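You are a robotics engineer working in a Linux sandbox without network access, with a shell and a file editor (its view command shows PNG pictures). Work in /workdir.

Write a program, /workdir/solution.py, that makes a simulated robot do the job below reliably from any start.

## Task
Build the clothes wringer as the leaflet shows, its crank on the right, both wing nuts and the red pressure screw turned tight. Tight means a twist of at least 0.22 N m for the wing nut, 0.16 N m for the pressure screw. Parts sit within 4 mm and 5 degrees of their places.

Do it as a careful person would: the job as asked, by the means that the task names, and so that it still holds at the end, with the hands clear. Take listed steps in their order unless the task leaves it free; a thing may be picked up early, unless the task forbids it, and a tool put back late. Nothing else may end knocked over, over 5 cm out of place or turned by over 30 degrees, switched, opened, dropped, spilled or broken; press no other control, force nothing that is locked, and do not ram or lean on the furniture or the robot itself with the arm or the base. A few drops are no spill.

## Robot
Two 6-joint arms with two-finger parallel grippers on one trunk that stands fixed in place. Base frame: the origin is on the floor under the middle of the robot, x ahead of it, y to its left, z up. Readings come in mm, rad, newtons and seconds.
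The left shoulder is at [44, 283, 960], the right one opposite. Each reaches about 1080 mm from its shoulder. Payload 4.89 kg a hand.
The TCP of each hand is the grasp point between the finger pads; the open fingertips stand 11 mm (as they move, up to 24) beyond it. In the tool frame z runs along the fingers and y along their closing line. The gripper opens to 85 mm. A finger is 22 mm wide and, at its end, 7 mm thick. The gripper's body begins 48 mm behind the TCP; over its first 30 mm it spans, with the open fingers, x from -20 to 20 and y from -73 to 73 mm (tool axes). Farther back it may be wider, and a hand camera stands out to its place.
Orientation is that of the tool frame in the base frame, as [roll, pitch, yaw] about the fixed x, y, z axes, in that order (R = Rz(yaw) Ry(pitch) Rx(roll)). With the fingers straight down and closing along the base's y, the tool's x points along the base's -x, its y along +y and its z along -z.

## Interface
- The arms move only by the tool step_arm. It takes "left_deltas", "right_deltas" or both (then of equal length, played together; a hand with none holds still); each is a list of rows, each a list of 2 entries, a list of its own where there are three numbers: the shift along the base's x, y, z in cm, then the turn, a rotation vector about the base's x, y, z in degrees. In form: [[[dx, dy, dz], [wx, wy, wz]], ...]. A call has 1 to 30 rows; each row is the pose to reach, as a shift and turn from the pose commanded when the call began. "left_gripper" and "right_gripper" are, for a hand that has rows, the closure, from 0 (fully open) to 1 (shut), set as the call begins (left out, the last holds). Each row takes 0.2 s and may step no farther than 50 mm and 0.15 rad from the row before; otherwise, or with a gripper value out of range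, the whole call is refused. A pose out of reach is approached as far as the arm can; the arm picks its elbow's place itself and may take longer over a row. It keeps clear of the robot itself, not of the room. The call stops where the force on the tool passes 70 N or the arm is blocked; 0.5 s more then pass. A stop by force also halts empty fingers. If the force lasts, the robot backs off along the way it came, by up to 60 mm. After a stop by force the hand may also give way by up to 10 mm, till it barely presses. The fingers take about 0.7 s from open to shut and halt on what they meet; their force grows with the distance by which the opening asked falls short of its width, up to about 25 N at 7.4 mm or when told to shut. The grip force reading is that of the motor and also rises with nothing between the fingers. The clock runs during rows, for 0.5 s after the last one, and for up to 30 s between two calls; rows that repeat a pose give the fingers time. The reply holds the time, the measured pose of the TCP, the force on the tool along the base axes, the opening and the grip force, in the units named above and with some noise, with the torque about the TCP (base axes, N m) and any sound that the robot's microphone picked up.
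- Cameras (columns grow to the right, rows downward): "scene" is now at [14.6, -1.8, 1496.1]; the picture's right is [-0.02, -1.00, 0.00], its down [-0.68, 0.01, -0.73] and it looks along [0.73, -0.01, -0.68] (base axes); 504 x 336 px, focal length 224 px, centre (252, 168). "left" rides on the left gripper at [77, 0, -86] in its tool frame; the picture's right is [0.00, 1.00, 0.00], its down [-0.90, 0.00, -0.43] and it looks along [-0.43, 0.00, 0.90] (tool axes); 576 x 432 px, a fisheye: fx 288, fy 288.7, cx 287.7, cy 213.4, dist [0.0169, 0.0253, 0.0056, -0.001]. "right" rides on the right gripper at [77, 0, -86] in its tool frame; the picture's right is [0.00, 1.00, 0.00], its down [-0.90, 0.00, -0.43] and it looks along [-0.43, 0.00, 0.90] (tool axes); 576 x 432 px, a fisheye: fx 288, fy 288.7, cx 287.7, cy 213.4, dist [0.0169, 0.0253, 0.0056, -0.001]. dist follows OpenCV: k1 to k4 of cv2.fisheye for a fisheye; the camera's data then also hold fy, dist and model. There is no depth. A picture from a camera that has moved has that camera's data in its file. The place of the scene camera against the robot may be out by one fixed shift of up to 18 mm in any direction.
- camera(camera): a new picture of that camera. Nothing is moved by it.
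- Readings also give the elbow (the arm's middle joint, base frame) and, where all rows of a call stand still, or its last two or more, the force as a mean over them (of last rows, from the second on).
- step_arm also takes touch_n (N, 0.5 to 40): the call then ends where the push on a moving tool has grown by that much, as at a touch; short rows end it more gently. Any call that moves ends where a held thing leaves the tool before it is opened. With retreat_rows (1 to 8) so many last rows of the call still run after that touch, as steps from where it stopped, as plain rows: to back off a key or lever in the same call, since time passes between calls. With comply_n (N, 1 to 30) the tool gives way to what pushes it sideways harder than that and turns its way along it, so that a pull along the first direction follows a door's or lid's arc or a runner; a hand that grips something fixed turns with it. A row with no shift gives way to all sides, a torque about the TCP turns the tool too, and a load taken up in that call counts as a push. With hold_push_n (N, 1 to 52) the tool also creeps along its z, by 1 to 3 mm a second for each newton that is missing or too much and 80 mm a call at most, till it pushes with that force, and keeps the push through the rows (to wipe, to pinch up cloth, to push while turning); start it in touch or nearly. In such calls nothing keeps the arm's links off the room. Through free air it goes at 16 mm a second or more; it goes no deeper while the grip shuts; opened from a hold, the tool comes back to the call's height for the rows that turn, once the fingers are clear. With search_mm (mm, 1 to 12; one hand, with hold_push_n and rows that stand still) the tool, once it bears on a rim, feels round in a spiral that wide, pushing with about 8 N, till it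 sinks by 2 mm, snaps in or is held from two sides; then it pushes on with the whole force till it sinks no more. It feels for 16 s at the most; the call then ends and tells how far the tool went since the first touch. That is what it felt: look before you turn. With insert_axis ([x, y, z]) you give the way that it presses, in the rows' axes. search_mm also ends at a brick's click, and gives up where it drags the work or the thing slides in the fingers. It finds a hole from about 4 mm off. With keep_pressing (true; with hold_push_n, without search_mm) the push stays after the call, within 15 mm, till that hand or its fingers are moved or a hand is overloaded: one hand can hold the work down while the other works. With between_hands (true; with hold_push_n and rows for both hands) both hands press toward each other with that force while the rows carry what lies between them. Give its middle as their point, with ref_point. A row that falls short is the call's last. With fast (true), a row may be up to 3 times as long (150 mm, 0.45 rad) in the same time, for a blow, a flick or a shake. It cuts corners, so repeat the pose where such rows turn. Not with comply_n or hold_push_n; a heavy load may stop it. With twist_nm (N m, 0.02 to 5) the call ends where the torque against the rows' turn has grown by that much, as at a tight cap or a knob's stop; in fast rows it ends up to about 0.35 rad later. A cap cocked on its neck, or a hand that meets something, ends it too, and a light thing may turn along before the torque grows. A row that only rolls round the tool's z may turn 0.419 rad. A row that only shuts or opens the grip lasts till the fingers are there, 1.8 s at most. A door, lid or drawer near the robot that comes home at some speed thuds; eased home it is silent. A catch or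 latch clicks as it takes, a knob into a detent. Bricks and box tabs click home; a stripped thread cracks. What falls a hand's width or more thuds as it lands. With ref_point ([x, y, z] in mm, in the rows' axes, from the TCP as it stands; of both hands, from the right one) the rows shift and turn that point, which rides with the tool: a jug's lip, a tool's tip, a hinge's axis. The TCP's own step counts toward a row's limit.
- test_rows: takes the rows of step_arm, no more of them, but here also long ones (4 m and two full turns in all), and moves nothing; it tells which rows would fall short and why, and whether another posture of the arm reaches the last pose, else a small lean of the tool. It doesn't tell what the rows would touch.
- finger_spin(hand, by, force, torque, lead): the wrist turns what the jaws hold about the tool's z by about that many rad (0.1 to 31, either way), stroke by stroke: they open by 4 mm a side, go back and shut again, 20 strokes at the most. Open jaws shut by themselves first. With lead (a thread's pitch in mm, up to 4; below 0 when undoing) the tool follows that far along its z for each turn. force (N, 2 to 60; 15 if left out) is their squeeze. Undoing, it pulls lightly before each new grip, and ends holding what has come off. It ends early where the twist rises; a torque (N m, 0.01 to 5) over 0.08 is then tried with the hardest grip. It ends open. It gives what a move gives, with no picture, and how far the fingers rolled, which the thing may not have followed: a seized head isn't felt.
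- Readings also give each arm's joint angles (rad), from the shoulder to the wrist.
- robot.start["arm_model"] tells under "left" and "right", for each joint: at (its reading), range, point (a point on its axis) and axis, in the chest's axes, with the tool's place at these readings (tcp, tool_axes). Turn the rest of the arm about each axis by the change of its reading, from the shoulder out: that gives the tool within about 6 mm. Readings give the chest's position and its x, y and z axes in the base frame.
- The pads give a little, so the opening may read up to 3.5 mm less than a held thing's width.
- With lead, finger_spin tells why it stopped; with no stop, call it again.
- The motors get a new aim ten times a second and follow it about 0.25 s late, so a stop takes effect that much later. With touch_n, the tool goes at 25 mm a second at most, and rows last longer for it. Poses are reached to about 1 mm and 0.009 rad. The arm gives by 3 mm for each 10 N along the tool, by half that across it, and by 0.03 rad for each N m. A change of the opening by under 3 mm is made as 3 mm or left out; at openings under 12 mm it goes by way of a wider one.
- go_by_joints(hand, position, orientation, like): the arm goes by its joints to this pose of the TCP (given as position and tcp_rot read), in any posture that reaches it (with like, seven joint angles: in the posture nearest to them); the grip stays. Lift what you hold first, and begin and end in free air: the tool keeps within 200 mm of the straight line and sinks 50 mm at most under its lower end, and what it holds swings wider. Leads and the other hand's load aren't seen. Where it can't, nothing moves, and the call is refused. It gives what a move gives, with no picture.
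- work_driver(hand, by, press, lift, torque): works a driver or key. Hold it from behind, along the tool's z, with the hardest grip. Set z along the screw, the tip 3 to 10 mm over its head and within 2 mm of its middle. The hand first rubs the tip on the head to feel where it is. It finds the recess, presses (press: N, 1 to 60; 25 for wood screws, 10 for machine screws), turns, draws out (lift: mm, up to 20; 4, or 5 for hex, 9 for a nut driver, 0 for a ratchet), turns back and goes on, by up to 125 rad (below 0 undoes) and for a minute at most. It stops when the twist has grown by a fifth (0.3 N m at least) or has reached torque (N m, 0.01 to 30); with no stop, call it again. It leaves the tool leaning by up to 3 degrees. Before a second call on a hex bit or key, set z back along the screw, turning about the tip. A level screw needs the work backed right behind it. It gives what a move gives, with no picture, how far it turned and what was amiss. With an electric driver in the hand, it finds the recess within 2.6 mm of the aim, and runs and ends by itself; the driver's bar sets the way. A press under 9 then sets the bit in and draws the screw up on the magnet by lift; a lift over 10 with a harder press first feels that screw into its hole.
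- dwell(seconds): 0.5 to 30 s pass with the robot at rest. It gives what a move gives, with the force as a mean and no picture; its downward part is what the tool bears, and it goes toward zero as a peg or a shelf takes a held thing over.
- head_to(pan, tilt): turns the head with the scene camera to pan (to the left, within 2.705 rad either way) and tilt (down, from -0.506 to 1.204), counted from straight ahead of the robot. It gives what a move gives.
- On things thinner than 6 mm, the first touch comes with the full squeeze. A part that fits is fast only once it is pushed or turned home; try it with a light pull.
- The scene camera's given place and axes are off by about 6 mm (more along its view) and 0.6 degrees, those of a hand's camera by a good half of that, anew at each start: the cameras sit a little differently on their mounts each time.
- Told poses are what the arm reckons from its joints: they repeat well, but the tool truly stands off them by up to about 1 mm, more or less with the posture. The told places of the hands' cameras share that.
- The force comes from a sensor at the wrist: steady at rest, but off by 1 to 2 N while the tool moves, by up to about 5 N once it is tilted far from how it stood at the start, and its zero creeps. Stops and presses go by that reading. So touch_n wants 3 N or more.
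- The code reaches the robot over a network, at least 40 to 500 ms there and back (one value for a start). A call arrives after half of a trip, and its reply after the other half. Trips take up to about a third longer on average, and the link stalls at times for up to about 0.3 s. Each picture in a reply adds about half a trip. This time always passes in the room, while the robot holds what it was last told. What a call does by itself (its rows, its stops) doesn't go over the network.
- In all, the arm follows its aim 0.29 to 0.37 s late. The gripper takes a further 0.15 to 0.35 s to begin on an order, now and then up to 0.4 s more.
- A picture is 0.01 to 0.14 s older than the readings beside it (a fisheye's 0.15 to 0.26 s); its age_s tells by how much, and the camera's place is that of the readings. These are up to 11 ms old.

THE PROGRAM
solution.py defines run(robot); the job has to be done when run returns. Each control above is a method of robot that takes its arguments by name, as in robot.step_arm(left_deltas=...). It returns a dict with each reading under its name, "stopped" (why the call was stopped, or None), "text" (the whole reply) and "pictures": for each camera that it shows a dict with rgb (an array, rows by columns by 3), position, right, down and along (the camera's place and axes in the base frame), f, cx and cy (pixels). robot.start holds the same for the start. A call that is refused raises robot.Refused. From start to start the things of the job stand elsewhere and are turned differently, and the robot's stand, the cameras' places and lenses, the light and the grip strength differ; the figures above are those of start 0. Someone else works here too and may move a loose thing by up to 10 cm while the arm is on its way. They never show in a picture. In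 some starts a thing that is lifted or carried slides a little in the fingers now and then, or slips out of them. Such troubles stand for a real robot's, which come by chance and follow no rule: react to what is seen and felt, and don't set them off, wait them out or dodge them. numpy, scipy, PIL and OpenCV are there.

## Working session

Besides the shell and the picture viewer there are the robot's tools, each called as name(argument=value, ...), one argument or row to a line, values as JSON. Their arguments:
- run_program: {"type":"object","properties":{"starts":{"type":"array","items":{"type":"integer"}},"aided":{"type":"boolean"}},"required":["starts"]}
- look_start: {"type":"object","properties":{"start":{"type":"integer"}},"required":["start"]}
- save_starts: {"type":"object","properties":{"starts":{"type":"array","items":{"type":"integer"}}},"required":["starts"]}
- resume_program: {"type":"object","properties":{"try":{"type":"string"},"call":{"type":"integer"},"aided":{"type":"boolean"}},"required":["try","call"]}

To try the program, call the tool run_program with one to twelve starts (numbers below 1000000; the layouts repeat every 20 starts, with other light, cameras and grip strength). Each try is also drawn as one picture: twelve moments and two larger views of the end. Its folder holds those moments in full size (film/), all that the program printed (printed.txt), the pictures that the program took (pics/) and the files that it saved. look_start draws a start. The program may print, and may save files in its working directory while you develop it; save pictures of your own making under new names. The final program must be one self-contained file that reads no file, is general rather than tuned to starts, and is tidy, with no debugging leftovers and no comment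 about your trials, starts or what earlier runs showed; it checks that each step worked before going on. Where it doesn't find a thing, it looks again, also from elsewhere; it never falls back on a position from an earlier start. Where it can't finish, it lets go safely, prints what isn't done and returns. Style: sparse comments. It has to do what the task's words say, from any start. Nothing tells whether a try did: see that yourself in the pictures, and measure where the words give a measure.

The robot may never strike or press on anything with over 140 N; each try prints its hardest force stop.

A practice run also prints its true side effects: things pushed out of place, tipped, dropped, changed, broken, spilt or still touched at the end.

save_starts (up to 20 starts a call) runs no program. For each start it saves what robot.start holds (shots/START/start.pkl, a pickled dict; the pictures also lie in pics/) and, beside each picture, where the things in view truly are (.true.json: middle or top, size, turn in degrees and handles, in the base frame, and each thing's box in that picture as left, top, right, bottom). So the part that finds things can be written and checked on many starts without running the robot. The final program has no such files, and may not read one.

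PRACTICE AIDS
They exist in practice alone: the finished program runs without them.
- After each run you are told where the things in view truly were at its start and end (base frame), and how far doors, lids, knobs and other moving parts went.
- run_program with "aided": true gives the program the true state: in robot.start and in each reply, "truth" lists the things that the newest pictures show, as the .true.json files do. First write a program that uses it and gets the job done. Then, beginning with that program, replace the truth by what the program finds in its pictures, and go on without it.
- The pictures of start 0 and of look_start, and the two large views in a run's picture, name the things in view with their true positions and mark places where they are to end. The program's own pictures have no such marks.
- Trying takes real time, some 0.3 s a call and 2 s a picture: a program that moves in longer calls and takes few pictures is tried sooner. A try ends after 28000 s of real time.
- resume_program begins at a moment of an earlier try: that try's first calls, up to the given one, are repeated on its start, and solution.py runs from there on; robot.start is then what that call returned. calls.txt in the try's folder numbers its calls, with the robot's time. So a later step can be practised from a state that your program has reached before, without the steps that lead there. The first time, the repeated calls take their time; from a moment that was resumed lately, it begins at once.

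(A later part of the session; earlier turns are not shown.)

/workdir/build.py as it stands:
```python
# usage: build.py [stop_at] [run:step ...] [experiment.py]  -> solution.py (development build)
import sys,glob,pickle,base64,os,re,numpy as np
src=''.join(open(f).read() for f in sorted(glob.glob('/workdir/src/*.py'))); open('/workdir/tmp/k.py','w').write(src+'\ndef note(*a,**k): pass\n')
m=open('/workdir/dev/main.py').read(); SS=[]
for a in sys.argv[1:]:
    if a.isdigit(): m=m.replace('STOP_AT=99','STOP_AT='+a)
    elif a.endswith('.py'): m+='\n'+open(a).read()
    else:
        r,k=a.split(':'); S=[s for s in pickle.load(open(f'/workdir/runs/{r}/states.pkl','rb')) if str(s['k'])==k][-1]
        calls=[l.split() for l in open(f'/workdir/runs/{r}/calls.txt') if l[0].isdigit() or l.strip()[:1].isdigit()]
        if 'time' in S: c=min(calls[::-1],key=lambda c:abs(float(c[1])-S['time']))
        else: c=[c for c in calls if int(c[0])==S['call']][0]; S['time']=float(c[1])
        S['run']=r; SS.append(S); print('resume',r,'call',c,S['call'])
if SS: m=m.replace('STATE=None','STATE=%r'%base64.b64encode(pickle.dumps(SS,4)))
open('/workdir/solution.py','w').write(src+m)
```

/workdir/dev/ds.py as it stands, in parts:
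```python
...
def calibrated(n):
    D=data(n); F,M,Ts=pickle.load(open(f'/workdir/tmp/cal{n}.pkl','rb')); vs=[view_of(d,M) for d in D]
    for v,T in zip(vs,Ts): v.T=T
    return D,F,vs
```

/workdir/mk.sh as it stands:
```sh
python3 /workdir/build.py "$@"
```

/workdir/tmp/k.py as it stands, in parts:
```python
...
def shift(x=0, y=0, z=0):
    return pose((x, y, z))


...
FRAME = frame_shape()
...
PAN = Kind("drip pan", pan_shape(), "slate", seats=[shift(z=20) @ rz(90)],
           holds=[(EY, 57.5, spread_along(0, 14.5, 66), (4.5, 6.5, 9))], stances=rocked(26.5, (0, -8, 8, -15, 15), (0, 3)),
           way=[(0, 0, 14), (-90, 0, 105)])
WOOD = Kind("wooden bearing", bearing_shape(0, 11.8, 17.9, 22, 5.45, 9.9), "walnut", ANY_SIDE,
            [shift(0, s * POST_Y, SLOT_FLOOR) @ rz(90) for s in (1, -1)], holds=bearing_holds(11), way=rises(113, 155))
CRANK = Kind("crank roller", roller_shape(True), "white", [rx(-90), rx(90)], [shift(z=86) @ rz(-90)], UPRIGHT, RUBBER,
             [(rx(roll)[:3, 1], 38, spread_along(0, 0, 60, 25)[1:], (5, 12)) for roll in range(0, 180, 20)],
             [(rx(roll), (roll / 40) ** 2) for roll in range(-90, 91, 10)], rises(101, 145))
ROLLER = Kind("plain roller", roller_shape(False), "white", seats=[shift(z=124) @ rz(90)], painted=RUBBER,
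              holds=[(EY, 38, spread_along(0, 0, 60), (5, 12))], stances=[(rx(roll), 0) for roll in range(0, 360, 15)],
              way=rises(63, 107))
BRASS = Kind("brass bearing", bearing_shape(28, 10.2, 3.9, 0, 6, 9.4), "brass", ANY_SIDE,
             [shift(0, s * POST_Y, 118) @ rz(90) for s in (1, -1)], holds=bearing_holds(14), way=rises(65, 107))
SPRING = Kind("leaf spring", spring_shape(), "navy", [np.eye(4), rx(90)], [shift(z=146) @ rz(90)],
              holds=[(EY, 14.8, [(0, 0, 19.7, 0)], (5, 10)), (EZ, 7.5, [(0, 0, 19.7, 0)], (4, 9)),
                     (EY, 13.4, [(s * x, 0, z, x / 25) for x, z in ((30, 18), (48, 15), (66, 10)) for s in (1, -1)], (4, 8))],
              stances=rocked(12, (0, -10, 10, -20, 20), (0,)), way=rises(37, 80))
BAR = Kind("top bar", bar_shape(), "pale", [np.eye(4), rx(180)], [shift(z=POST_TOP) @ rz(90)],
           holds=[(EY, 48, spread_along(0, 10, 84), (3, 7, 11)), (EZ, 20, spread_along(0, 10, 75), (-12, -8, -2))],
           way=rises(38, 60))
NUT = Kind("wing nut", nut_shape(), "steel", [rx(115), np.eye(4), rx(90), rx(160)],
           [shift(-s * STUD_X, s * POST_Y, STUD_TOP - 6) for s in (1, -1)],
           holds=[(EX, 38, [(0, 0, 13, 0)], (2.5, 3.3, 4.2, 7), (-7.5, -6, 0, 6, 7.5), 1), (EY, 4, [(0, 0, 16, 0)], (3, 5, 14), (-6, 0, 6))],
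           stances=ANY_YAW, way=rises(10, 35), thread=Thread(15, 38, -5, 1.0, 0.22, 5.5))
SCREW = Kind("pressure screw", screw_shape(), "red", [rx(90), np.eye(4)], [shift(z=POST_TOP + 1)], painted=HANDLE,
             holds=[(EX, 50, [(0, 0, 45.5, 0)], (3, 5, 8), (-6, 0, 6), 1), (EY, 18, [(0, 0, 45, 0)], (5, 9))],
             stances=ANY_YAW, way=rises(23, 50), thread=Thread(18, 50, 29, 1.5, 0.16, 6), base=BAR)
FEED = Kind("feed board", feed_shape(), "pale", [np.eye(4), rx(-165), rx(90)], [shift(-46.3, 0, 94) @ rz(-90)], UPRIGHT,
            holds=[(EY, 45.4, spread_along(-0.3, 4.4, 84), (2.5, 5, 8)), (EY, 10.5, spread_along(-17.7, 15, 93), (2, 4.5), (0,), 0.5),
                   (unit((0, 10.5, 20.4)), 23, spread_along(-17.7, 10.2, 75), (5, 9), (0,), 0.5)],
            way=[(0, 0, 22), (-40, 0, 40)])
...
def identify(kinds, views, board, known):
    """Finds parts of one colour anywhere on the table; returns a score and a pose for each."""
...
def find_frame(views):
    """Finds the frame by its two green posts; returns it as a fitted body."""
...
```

```bash
cd /workdir && export OMP_NUM_THREADS=1 OPENBLAS_NUM_THREADS=1 && ./mk.sh && cat > tmp/m1.py <<'E'
import sys,time,resource; sys.path[:0]=['/workdir/dev','/workdir/tmp']
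from ds import *
rss=lambda:resource.getrusage(0).ru_maxrss//1024
print('start',rss())
n=int(sys.argv[1]); t=time.time()
D,F,vs=calibrated(n); B=F@shift(z=-1.2); known=[(FRAME,F)]; print('cal',rss(),len(vs),time.time()-t); vs=vs[:12]; del D
find_frame(vs[:2]); print('ff',rss(),time.time()-t)
for ks in ((CRANK,ROLLER),(PAN,),(SPRING,),(BAR,FEED),(SCREW,),(BRASS,BRASS),(WOOD,WOOD),(NUT,NUT)):
    R=identify(ks,vs,B,known); known+=[(k.shape,r[1]) for k,r in zip(ks,R)]; print(ks[0].name,rss(),round(time.time()-t))
E
python3 tmp/m1.py 1; /usr/bin/time -f '%M KB %e s' python3 tmp/p1.py 1
```

```text
start 90
cal 104 26 0.14598941802978516
ff 189 1.3497767448425293
crank roller 467 6
drip pan 474 7
leaf spring 478 9
top bar 489 13
pressure screw 504 17
brass bearing 505 22
wooden bearing 505 26
wing nut 505 29bash: /usr/bin/time: No such file or directory
```

```bash
cd /workdir && cat runs/021_start22/log.txt | cut -c1-300; cat runs/021_start22/calls.txt | tail -8; tail -n 22 runs/021_start32/log.txt | cut -c1-170; ls runs/021_start32/pics | tail -32 | grep png | tr '\n' ' '
```

```text
10 18s FAILED a pose was out of reach
4 4.8 s camera
5 9.0 s step_arm
6 11.4 s step_arm
7 11.4 s camera
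8 15.0 s step_arm
9 15.1 s camera
10 17.9 s step_arm
11 24.1 s step_arm
311 848s plan brass bearing seat (0.3 left 38.0)
315 862s frame 0.61 986.05 (1.2 0.7 -0.4 0.1 -0.0 0.2)
315 862s measure 0.66 324.97 (-0.2 0.1 -0.3 0.1 -0.4 0.1) (0.4 0.2 0.4) 0.62 154.54 (0.4 -0.1 -0.4 0.0 0.0 -0.0) #36
321 882s measure 0.57 508.84 (0.2 -0.0 -0.3 -0.3 -0.6 -0.3) (0.4 0.2 0.4) 0.56 213.36 (0.1 -0.1 -0.3 0.0 -0.0 -0.0) #37
325 897s   leg True (-0.2 -0.1 59.0) (-0.2 -0.2 -1.2)
326 900s   leg False (-0.7 -0.2 23.9) (-3.0 -1.0 0.1)
327 903s   leg False (-0.9 -0.1 0.9) (-0.4 -0.2 0.6)
327 903s descend -0.75
331 908s confirm 0.58 283.90 (0.4 2.5) (0.3 -0.3 -0.3 -0.8 -1.2 -2.1) #38
331 908s === step 7 leaf spring
336 924s close leaf spring 1.38 (1.1 1.0)
336 924s plan leaf spring seat (0.6 left 14.9)
339 939s pregrasp 0.78 220.26 (0.7 -1.1 -2.1 0.3 0.3 0.2) #39
345 953s grip 14.80 14.80 (0.4 0.9 1.6)
347 955s measure 0.74 171.64 (-0.0 0.2 0.7 -0.3 -0.0 -0.0) (0.4 0.2 0.4) #40
348 958s plan leaf spring seat (0.3 left 14.8)
349 960s   reply step_arm stopped in row 5 (left hand): the held thing left the tool; the commanded pose is now the measured one ()
349 960s setback the part slipped out of the fingers T349:(-82 -267 10)/-17.0
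350 962s lost leaf spring (-63.5 -196.9 163.1)
363 996s stock (0.2) T363:(-82 -267 10)/-17.0
377 1060s stock (0.1) T377:(-82 -267 10)/-17.0
391 1124s stock (0.1) T391:(-82 -267 10)/-17.0
406_left.png 409_right.png 412_right.png 414_right.png 417_left.png 419_left.png 421_left.png 425_right.png 427_right.png 429_right.png 432_left.png 435_left.png 437_left.png 440_right.png 442_right.png 444_right.png 
```

```bash
cd /workdir && python3 -c "
from PIL import Image
ims=[Image.open('runs/021_start32/pics/'+f) for f in ('425_right.png','427_right.png','429_right.png','421_left.png')]
o=Image.new('RGB',(1152,864))
for k,i in enumerate(ims): o.paste(i,(576*(k%2),432*(k//2)))
o.save('tmp/a.png')"; cat runs/021_start32/pics/425_right.json | head -c 900
```

```text
{"position": [661.4, -221.6, 1049.3], "right": [-0.865, 0.4396, -0.2421], "down": [0.3393, 0.8677, 0.3633], "along": [0.3697, 0.2321, -0.8997], "f": 288.0, "cx": 287.7, "cy": 213.4, "fy": 288.7, "dist": [0.0169, 0.0253, 0.0056, -0.001], "model": "fisheye", "age_s": 0.192}
```

View /workdir/tmp/a.png

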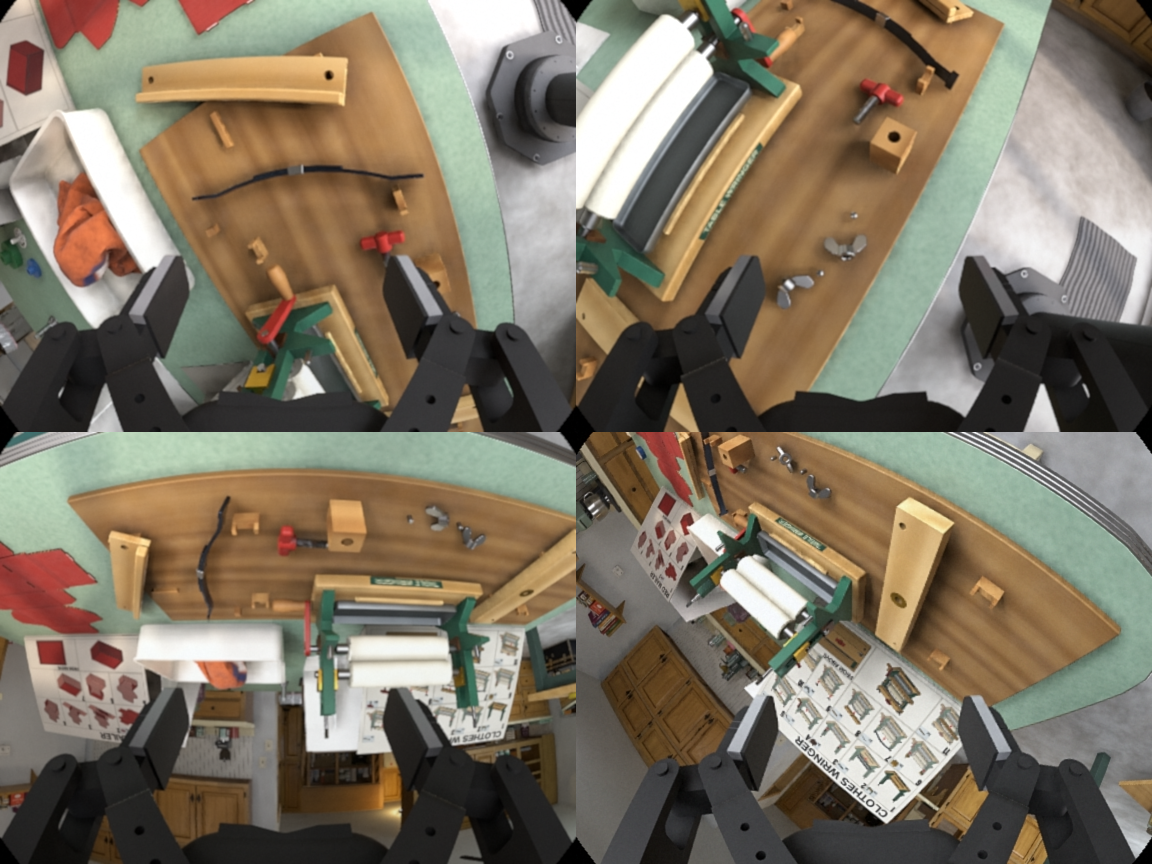

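```bash
cd /workdir && for s in 20 26 30 31 32 33; do echo "== $s"; grep -E "setback|FAILED|lost|stock|anew|reply" runs/021_start$s/log.txt | grep -v "torque grew\|push on\|asked" | sed -e 's/; the commanded pose is now the measured one//' -e 's/reply step_arm//' | cut -c1-135 | head -32; done; cat runs/021_start22/pics/*009*.json 2>/dev/null | head -c 300; ls runs/021_start22/pics
```

```text
== 20
26 55s stock (0.7 0.9) T
119 291s stock (0.5) T119:(28 352 11)/-51.0 119:(-0 111 81)/90.0
119 291s stock (0.7) T119:(28 352 11)/-51.0 119:(-0 111 81)/90.0
193 502s    stopped in row 5 (right hand): the arm was blocked (forearm on something outside) ()
193 502s setback stopped in row 5 (right hand): the arm was blocked (forearm on something outside) T193:(-8 -33 81)/-90.0 193:(-140 312
522 1389s frame anew 0.54 (0.2 1.1 -0.2 -0.0 -0.0 0.1)
647 1776s frame anew 0.55 (0.2 -0.3 0.2 0.0 -0.0 -0.2)
840 2274s frame anew 0.53 (-0.1 1.0 -0.0 -0.1 0.0 0.1)
== 26
26 48s stock (0.7 0.8) T
215 474s    stopped in row 4 (right hand): the arm was blocked (forearm on something outside) ()
215 474s setback stopped in row 4 (right hand): the arm was blocked (forearm on something outside) T215:(3 28 138)/91.0 215:(-84 275 22
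235 522s    stopped in row 2 (right hand): the arm was blocked (forearm on something outside) ()
235 522s setback stopped in row 2 (right hand): the arm was blocked (forearm on something outside) T235:(6 31 154)/91.0 235:(-84 276 22
265 598s frame anew 0.58 (2.8 2.6 -0.6 0.1 -0.1 0.3)
453 1060s frame anew 0.56 (-4.9 -5.1 -0.2 -0.0 0.1 3.1)
465 1096s frame anew 0.57 (0.5 -1.6 -0.1 -0.0 0.0 -0.3)
477 1130s frame anew 0.58 (1.6 -1.4 0.2 0.0 0.0 -0.7)
489 1165s frame anew 0.58 (1.0 -1.6 -0.1 -0.0 0.0 -0.4)
501 1200s frame anew 0.58 (0.8 -1.4 -0.1 -0.0 0.0 -0.4)
513 1234s frame anew 0.58 (1.5 -1.4 -0.1 -0.0 -0.0 -0.5)
525 1269s frame anew 0.58 (1.7 -1.2 -0.2 0.1 -0.2 -0.4)
537 1306s frame anew 0.58 (0.5 -1.5 0.2 -0.0 -0.0 -0.5)
549 1342s frame anew 0.58 (0.9 -1.5 0.1 -0.0 0.0 -0.4)
561 1378s frame anew 0.59 (0.9 -1.5 0.1 -0.0 0.1 -0.4)
573 1413s frame anew 0.58 (0.9 -1.5 -0.1 -0.0 0.0 -0.5)
631 1507s setback the part does not go in T631:(10 -17 225)/-90.0
634 1511s setback there is no way to take the top bar T634:(10 -15 248)/-90.0
635 1525s setback there is no way to take the top bar T635:(10 -15 248)/-90.0
636 1538s setback there is no way to take the top bar T636:(10 -15 248)/-90.0
637 1550s setback there is no way to take the top bar T637:(10 -15 248)/-90.0
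638 1564s setback there is no way to take the top bar T638:(10 -15 248)/-90.0
639 1577s setback there is no way to take the top bar T639:(10 -15 248)/-90.0
639 1577s FAILED the top bar could not be put in
== 30
196 502s    stopped in row 5 (right hand): the arm was blocked (forearm on something outside) ()
196 502s setback stopped in row 5 (right hand): the arm was blocked (forearm on something outside) T196:(-12 -33 89)/-90.0 196:(-83 276
210 547s frame anew 0.58 (2.5 1.3 0.1 -0.1 -0.0 -0.6)
227 598s    stopped in row 5 (right hand): the arm was blocked (forearm on something outside) ()
227 598s setback stopped in row 5 (right hand): the arm was blocked (forearm on something outside) T227:(-10 -31 83)/-90.0 227:(-81 278
257 688s frame anew 0.61 (2.8 0.2 1.0 0.0 -0.0 0.1)
430 1184s    stopped in row 5 (left hand): the held thing left the tool ()
430 1184s setback the part slipped out of the fingers T430:(-88 199 18)/0.0
431 1186s lost top bar (-94.9 195.5 69.4)
678 1899s frame anew 0.58 (0.1 0.7 -0.7 0.0 -0.1 0.0)
698 1971s setback the fingers missed the part T698:(-237 -80 -4)/-152.0
714 2023s setback the fingers missed the part T714:(-237 -79 -4)/-150.0
798 2250s frame anew 0.61 (-0.1 -0.3 -0.0 -0.0 -0.0 -0.1)
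802 2263s setback the wing nut jams before it is home T802:(-9 113 211)/31.0 802:(18 -107 216)/4.0
836 2360s frame anew 0.61 (0.2 -0.0 -0.2 0.0 -0.1 0.0)
840 2372s setback the wing nut jams before it is home T840:(-9 112 211)/31.0 840:(18 -107 216)/174.0
871 2453s frame anew 0.60 (-0.3 0.2 0.4 0.1 0.0 0.0)
875 2466s setback the wing nut jams before it is home T875:(18 -108 215)/91.0
903 2543s frame anew 0.61 (0.2 -0.3 -0.2 -0.0 0.0 -0.0)
907 2556s setback the wing nut jams before it is home T907:(-9 112 211)/32.0 907:(18 -108 215)/0.0
940 2648s frame anew 0.61 (-0.1 -0.1 -0.1 0.0 -0.0 -0.0)
944 2661s setback the wing nut jams before it is home T944:(-9 112 211)/33.0 944:(18 -108 215)/159.0
944 2661s FAILED the wing nut could not be put in
== 31
26 62s stock (0.8 1.0) T
164 431s    stopped in row 5 (right hand): the arm was blocked (forearm on something outside) ()
164 431s setback stopped in row 5 (right hand): the arm was blocked (forearm on something outside) T164:(-6 -32 86)/-90.0 164:(-85 275 
184 488s    stopped in row 5 (right hand): the arm was blocked (forearm on something outside) ()
184 488s setback stopped in row 5 (right hand): the arm was blocked (forearm on something outside) T184:(-4 -32 86)/-90.0 184:(-84 276 
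287 776s frame anew 0.61 (2.5 1.2 0.3 0.0 -0.2 0.2)
360 976s    stopped in row 4 (right hand): the held thing left the tool ()
360 976s setback the part slipped out of the fingers T360:(-81 -272 12)/1.0
361 978s lost leaf spring (-64.7 -241.2 166.6)
511 1400s frame anew 0.58 (0.4 0.1 0.1 -0.0 -0.1 -0.1)
516 1420s setback the wing nut jams before it is home T516:(-12 112 216)/-73.0 516:(-182 -72 6)/166.0
561 1546s    stopped in row 5 (left hand): the held thing left the tool ()
563 1551s setback the part slipped out of the fingers T563:(-12 112 214)/41.0 563:(-182 -73 6)/166.0
677 1869s frame anew 0.57 (0.5 -0.8 -0.2 -0.0 -0.0 -0.3)
756 2078s frame anew 0.61 (-0.2 -0.3 -0.1 -0.0 0.1 -0.0)
760 2092s setback the wing nut jams before it is home T760:(-11 111 210)/50.0 760:(17 -109 216)/7.0
787 2165s frame anew 0.62 (-0.2 -0.2 -0.1 0.0 0.1 -0.0)
791 2177s setback the wing nut jams before it is home T791:(-11 111 210)/50.0 791:(17 -109 216)/-49.0
827 2277s frame anew 0.61 (0.4 -0.0 -0.1 -0.0 -0.1 0.1)
831 2290s setback the wing nut jams before it is home T831:(-11 111 210)/50.0 831:(17 -109 216)/174.0
881 2429s    stopped in row 8 (right hand): the held thing left the tool ()
883 2433s setback the part slipped out of the fingers T883:(-11 111 210)/50.0 883:(18 -109 214)/-8.0
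897 2471s    stopped in row 10 (right hand): the held thing left the tool ()
899 2476s setback the part slipped out of the fingers T899:(-11 111 210)/50.0 899:(18 -109 214)/-12.0
925 2546s frame anew 0.61 (0.1 -0.6 -0.2 0.1 0.0 0.1)
929 2560s setback the wing nut jams before it is home T929:(-11 111 210)/50.0 929:(18 -109 214)/-60.0
956 2635s frame anew 0.61 (0.2 -0.1 -0.1 -0.0 0.0 0.0)
960 2649s setback the wing nut jams before it is home T960:(-11 110 210)/50.0 960:(18 -110 214)/-155.0
960 2649s FAILED the wing nut could not be put in
== 32
255 686s setback the fingers met something T255:(-99 43 14)/-172.0 255:(-240 -115 8)/-63.0
349 960s    stopped in row 5 (left hand): the held thing left the tool ()
349 960s setback the part slipped out of the fingers T349:(-82 -267 10)/-17.0
350 962s lost leaf spring (-63.5 -196.9 163.1)
363 996s stock (0.2) T363:(-82 -267 10)/-17.0
377 1060s stock (0.1) T377:(-82 -267 10)/-17.0
391 1124s stock (0.1) T391:(-82 -267 10)/-17.0
== 33
26 51s stock (0.8 0.8) T
175 413s    stopped in row 4 (right hand): the arm was blocked (forearm on something outside) ()
175 413s setback stopped in row 4 (right hand): the arm was blocked (forearm on something outside) T175:(-6 -32 93)/-90.0 175:(-86 275 
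492 1224s    stopped in row 14 (left hand): the held thing left the tool ()
494 1228s setback the part slipped out of the fingers T494:(-14 111 212)/-43.0 494:(-190 -65 4)/-23.0
535 1333s    stopped in row 5 (left hand): the held thing left the tool ()
537 1337s setback the part slipped out of the fingers T537:(-14 111 211)/160.0 537:(-190 -65 4)/-23.0
580 1420s    stopped in row 6 (left hand): the held thing left the tool ()
582 1424s setback the part slipped out of the fingers T582:(-14 111 210)/110.0 582:(-190 -65 4)/-23.0
602 1466s    stopped in row 5 (left hand): the held thing left the tool ()
604 1469s setback the part slipped out of the fingers T604:(-14 111 210)/118.0 604:(-190 -65 4)/-23.0
726 1691s    stopped in row 4 (left hand): the held thing left the tool ()
728 1694s setback the part slipped out of the fingers T728:(-15 111 210)/119.0 728:(-190 -65 4)/-23.0
810 1847s    stopped in row 4 (left hand): the held thing left the tool ()
812 1851s setback the part slipped out of the fingers T812:(-20 113 210)/75.0 812:(-190 -65 4)/-23.0
832 1894s    stopped in row 6 (left hand): the held thing left the tool ()
834 1898s setback the part slipped out of the fingers T834:(-24 112 210)/77.0 834:(-190 -65 4)/-23.0
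834 1898s FAILED the wing nut could not be put in
000_left.json
000_left.png
000_right.json
000_right.png
000_scene.json
000_scene.png
002_left.json
002_left.png
004_right.json
004_right.png
008_left.json
008_left.png
011_left.json
011_left.png
```

```bash
cd /workdir && awk '$1>=418 && $1<=482' runs/021_start26/log.txt | cut -c1-150; awk '$1>=436 && $1<=468' runs/021_start26/calls.txt | tr '\n' ';'; ls runs/021_start26/pics | grep png | awk -F_ '$1>=480 && $1<=560' | tr '\n' ' '
```

```text
419 953s measure 0.56 728.38 (-0.0 0.3 0.2 -0.2 0.2 -0.0) (0.2 0.3 0.3) 0.57 372.04 (0.6 -0.1 0.1 -0.0 -0.0 0.0) #45
423 964s   leg True (-0.1 -0.4 1.6) (-0.2 -1.1 1.9)
423 964s descend -0.62
427 968s confirm 0.55 471.54 (0.7 0.7) (0.0 0.0 -0.7 0.1 -0.7 0.2) #46
427 968s === step 8 top bar
432 981s close top bar 1.49 (2.9 0.6)
432 981s plan top bar seat (0.8 left 30.0)
434 1017s pregrasp 0.88 189.00 (-0.0 -0.4 0.1 0.8 0.1 0.1) #47
440 1029s grip 48.00 48 (-0.7 1.4 2.8)
442 1031s measure 0.55 129.00 (-1.2 -0.1 1.4 -0.5 0.0 0.2) (0.5 0.2 0.2) #48
443 1033s plan top bar seat (0.2 left 30.0)
447 1043s frame 0.35 422.45 (0.0 -3.0 0.5 0.1 0.0 0.9)
453 1060s frame anew 0.56 (-4.9 -5.1 -0.2 -0.0 0.1 3.1)
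454 1063s plan top bar seat (0.2 left 1.7)
459 1078s frame 0.53 473.33 (1.4 -3.2 1.8 0.1 0.2 -0.2)
465 1096s frame anew 0.57 (0.5 -1.6 -0.1 -0.0 0.0 -0.3)
466 1099s plan top bar seat (0.2 left 0.7)
471 1113s frame 0.53 479.33 (1.7 -2.2 2.2 0.1 0.2 -0.3)
477 1130s frame anew 0.58 (1.6 -1.4 0.2 0.0 0.0 -0.7)
478 1133s plan top bar seat (0.2 left 1.1)
436 1022.2 s step_arm;437 1023.5 s step_arm;438 1024.7 s step_arm;439 1026.0 s step_arm;440 1029.3 s step_arm;441 1031.2 s step_arm;442 1031.4 s camera;443 1032.9 s step_arm;444 1037.9 s step_arm;445 1038.1 s camera;446 1043.1 s step_arm;447 1043.3 s camera;448 1047.6 s step_arm;449 1052.0 s step_arm;450 1055.2 s step_arm;451 1055.5 s camera;452 1059.9 s step_arm;453 1060.1 s camera;454 1063.2 s step_arm;455 1067.7 s step_arm;456 1072.1 s step_arm;457 1072.4 s camera;458 1078.2 s step_arm;459 1078.4 s camera;460 1082.6 s step_arm;461 1087.0 s step_arm;462 1090.3 s step_arm;463 1090.5 s camera;464 1095.9 s step_arm;465 1096.2 s camera;466 1099.1 s step_arm;467 1103.6 s step_arm;468 1108.0 s step_arm;480_left.png 482_left.png 485_left.png 493_left.png 496_left.png 498_right.png 502_right.png 504_right.png 509_left.png 511_right.png 515_right.png 517_right.png 521_left.png 523_right.png 527_right.png 530_right.png 534_left.png 536_right.png 540_right.png 542_right.png 546_left.png 548_right.png 553_right.png 555_right.png 559_left.png 
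```

```bash
cd /workdir && cat > dev/pv.py <<'E'
import sys
from PIL import Image
r=sys.argv[1]; import glob
fs=[glob.glob(f'/workdir/runs/{r}/pics/{int(a):03d}_*.png')[0] for a in sys.argv[2:]]
n=len(fs); c=2 if n<=4 else 3; s=1 if n<=4 else 0.75
w,h=int(576*s),int(432*s); o=Image.new('RGB',(w*min(c,n),h*((n+c-1)//c)))
for k,f in enumerate(fs): o.paste(Image.open(f).resize((w,h)),(w*(k%c),h*(k//c)))
o.save('/workdir/tmp/a.png')
E
python3 dev/pv.py 021_start26 493 496 498 509 511 517
```

```text
(no output)
```

View /workdir/tmp/a.png

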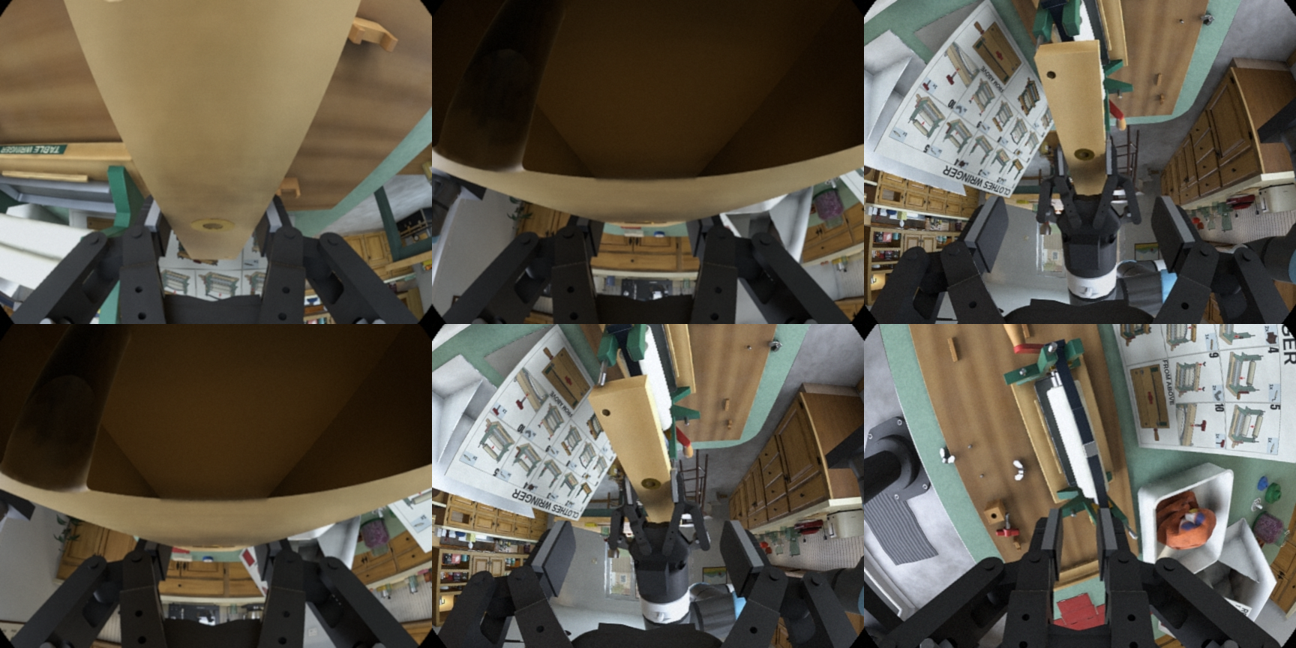

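```bash
cd /workdir && python3 - <<'E'
import re
for s in (20,26,30,31,32,33):
    step='';prev=''
    for l in open(f'runs/021_start{s}/log.txt'):
        w=l.replace('(',' ').replace(')',' ').split()
        if len(w)<4: continue
        if w[2]=='===': step=' '.join(w[4:6])
        if w[2]=='measure':
            d=list(map(float,w[5:11]))
            if (max(map(abs,d[:3]))>2.2 or max(map(abs,d[3:]))>3 or float(w[3])<0.35) and not (s==26 and int(w[0])>600): print(s,w[0],step,'after',prev,w[3],w[4][:-3],' '.join(w[5:11]))
        if w[2] in('grip','plan','setback','measure','frame','descend'): prev=w[2]
E
```

```text
20 80 1 wooden after grip 0.54 165 0.3 0.5 -1.4 0.5 6.4 0.3
20 85 1 wooden after frame 0.50 362 -1.1 0.5 2.2 -1.3 -8.8 1.2
20 269 5 brass after grip 0.55 188 0.6 0.9 -0.4 0.2 3.4 -0.2
20 305 6 brass after grip 0.57 201 -1.2 1.1 1.3 -0.3 -3.1 0.3
20 875 12 feed after grip 0.57 390 0.1 0.6 -2.9 -0.6 -0.4 0.1
20 881 12 feed after frame 0.59 398 2.4 0.2 1.0 -0.1 -0.2 0.0
26 78 1 wooden after grip 0.60 156 1.5 0.4 -1.2 -0.0 3.2 -0.3
26 123 2 wooden after grip 0.54 167 0.5 0.2 -0.8 -0.3 4.1 -0.4
26 579 8 top after frame 0.39 341 1.7 -0.4 0.9 1.5 10.9 -0.1
30 75 1 wooden after grip 0.67 157 0.7 0.2 -1.1 -0.4 3.3 -0.4
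30 731 10 wing after grip 0.40 76 -0.7 -0.1 0.7 -0.5 4.5 0.3
31 80 1 wooden after frame 0.67 210 1.4 -0.0 3.6 -1.1 -6.4 -0.6
31 293 5 brass after frame 0.69 333 4.1 0.4 2.7 -1.8 7.1 -2.5
31 328 6 brass after frame 0.59 328 1.2 -0.3 1.6 0.6 3.4 0.5
31 334 6 brass after measure 0.63 425 1.6 -0.7 2.4 2.0 1.8 1.2
31 702 10 wing after frame 0.57 239 -0.5 -0.6 0.2 -0.2 -4.4 0.0
32 123 2 wooden after grip 0.60 137 3.2 0.2 -4.0 1.2 13.3 1.0
33 117 2 wooden after grip 0.59 157 1.3 0.3 -0.5 -0.1 4.4 0.1
33 257 5 brass after frame 0.52 342 1.9 0.8 -0.2 -1.7 4.9 -0.1
33 393 9 wing after grip 0.54 133 0.2 0.4 3.2 -1.1 -2.6 2.3
```

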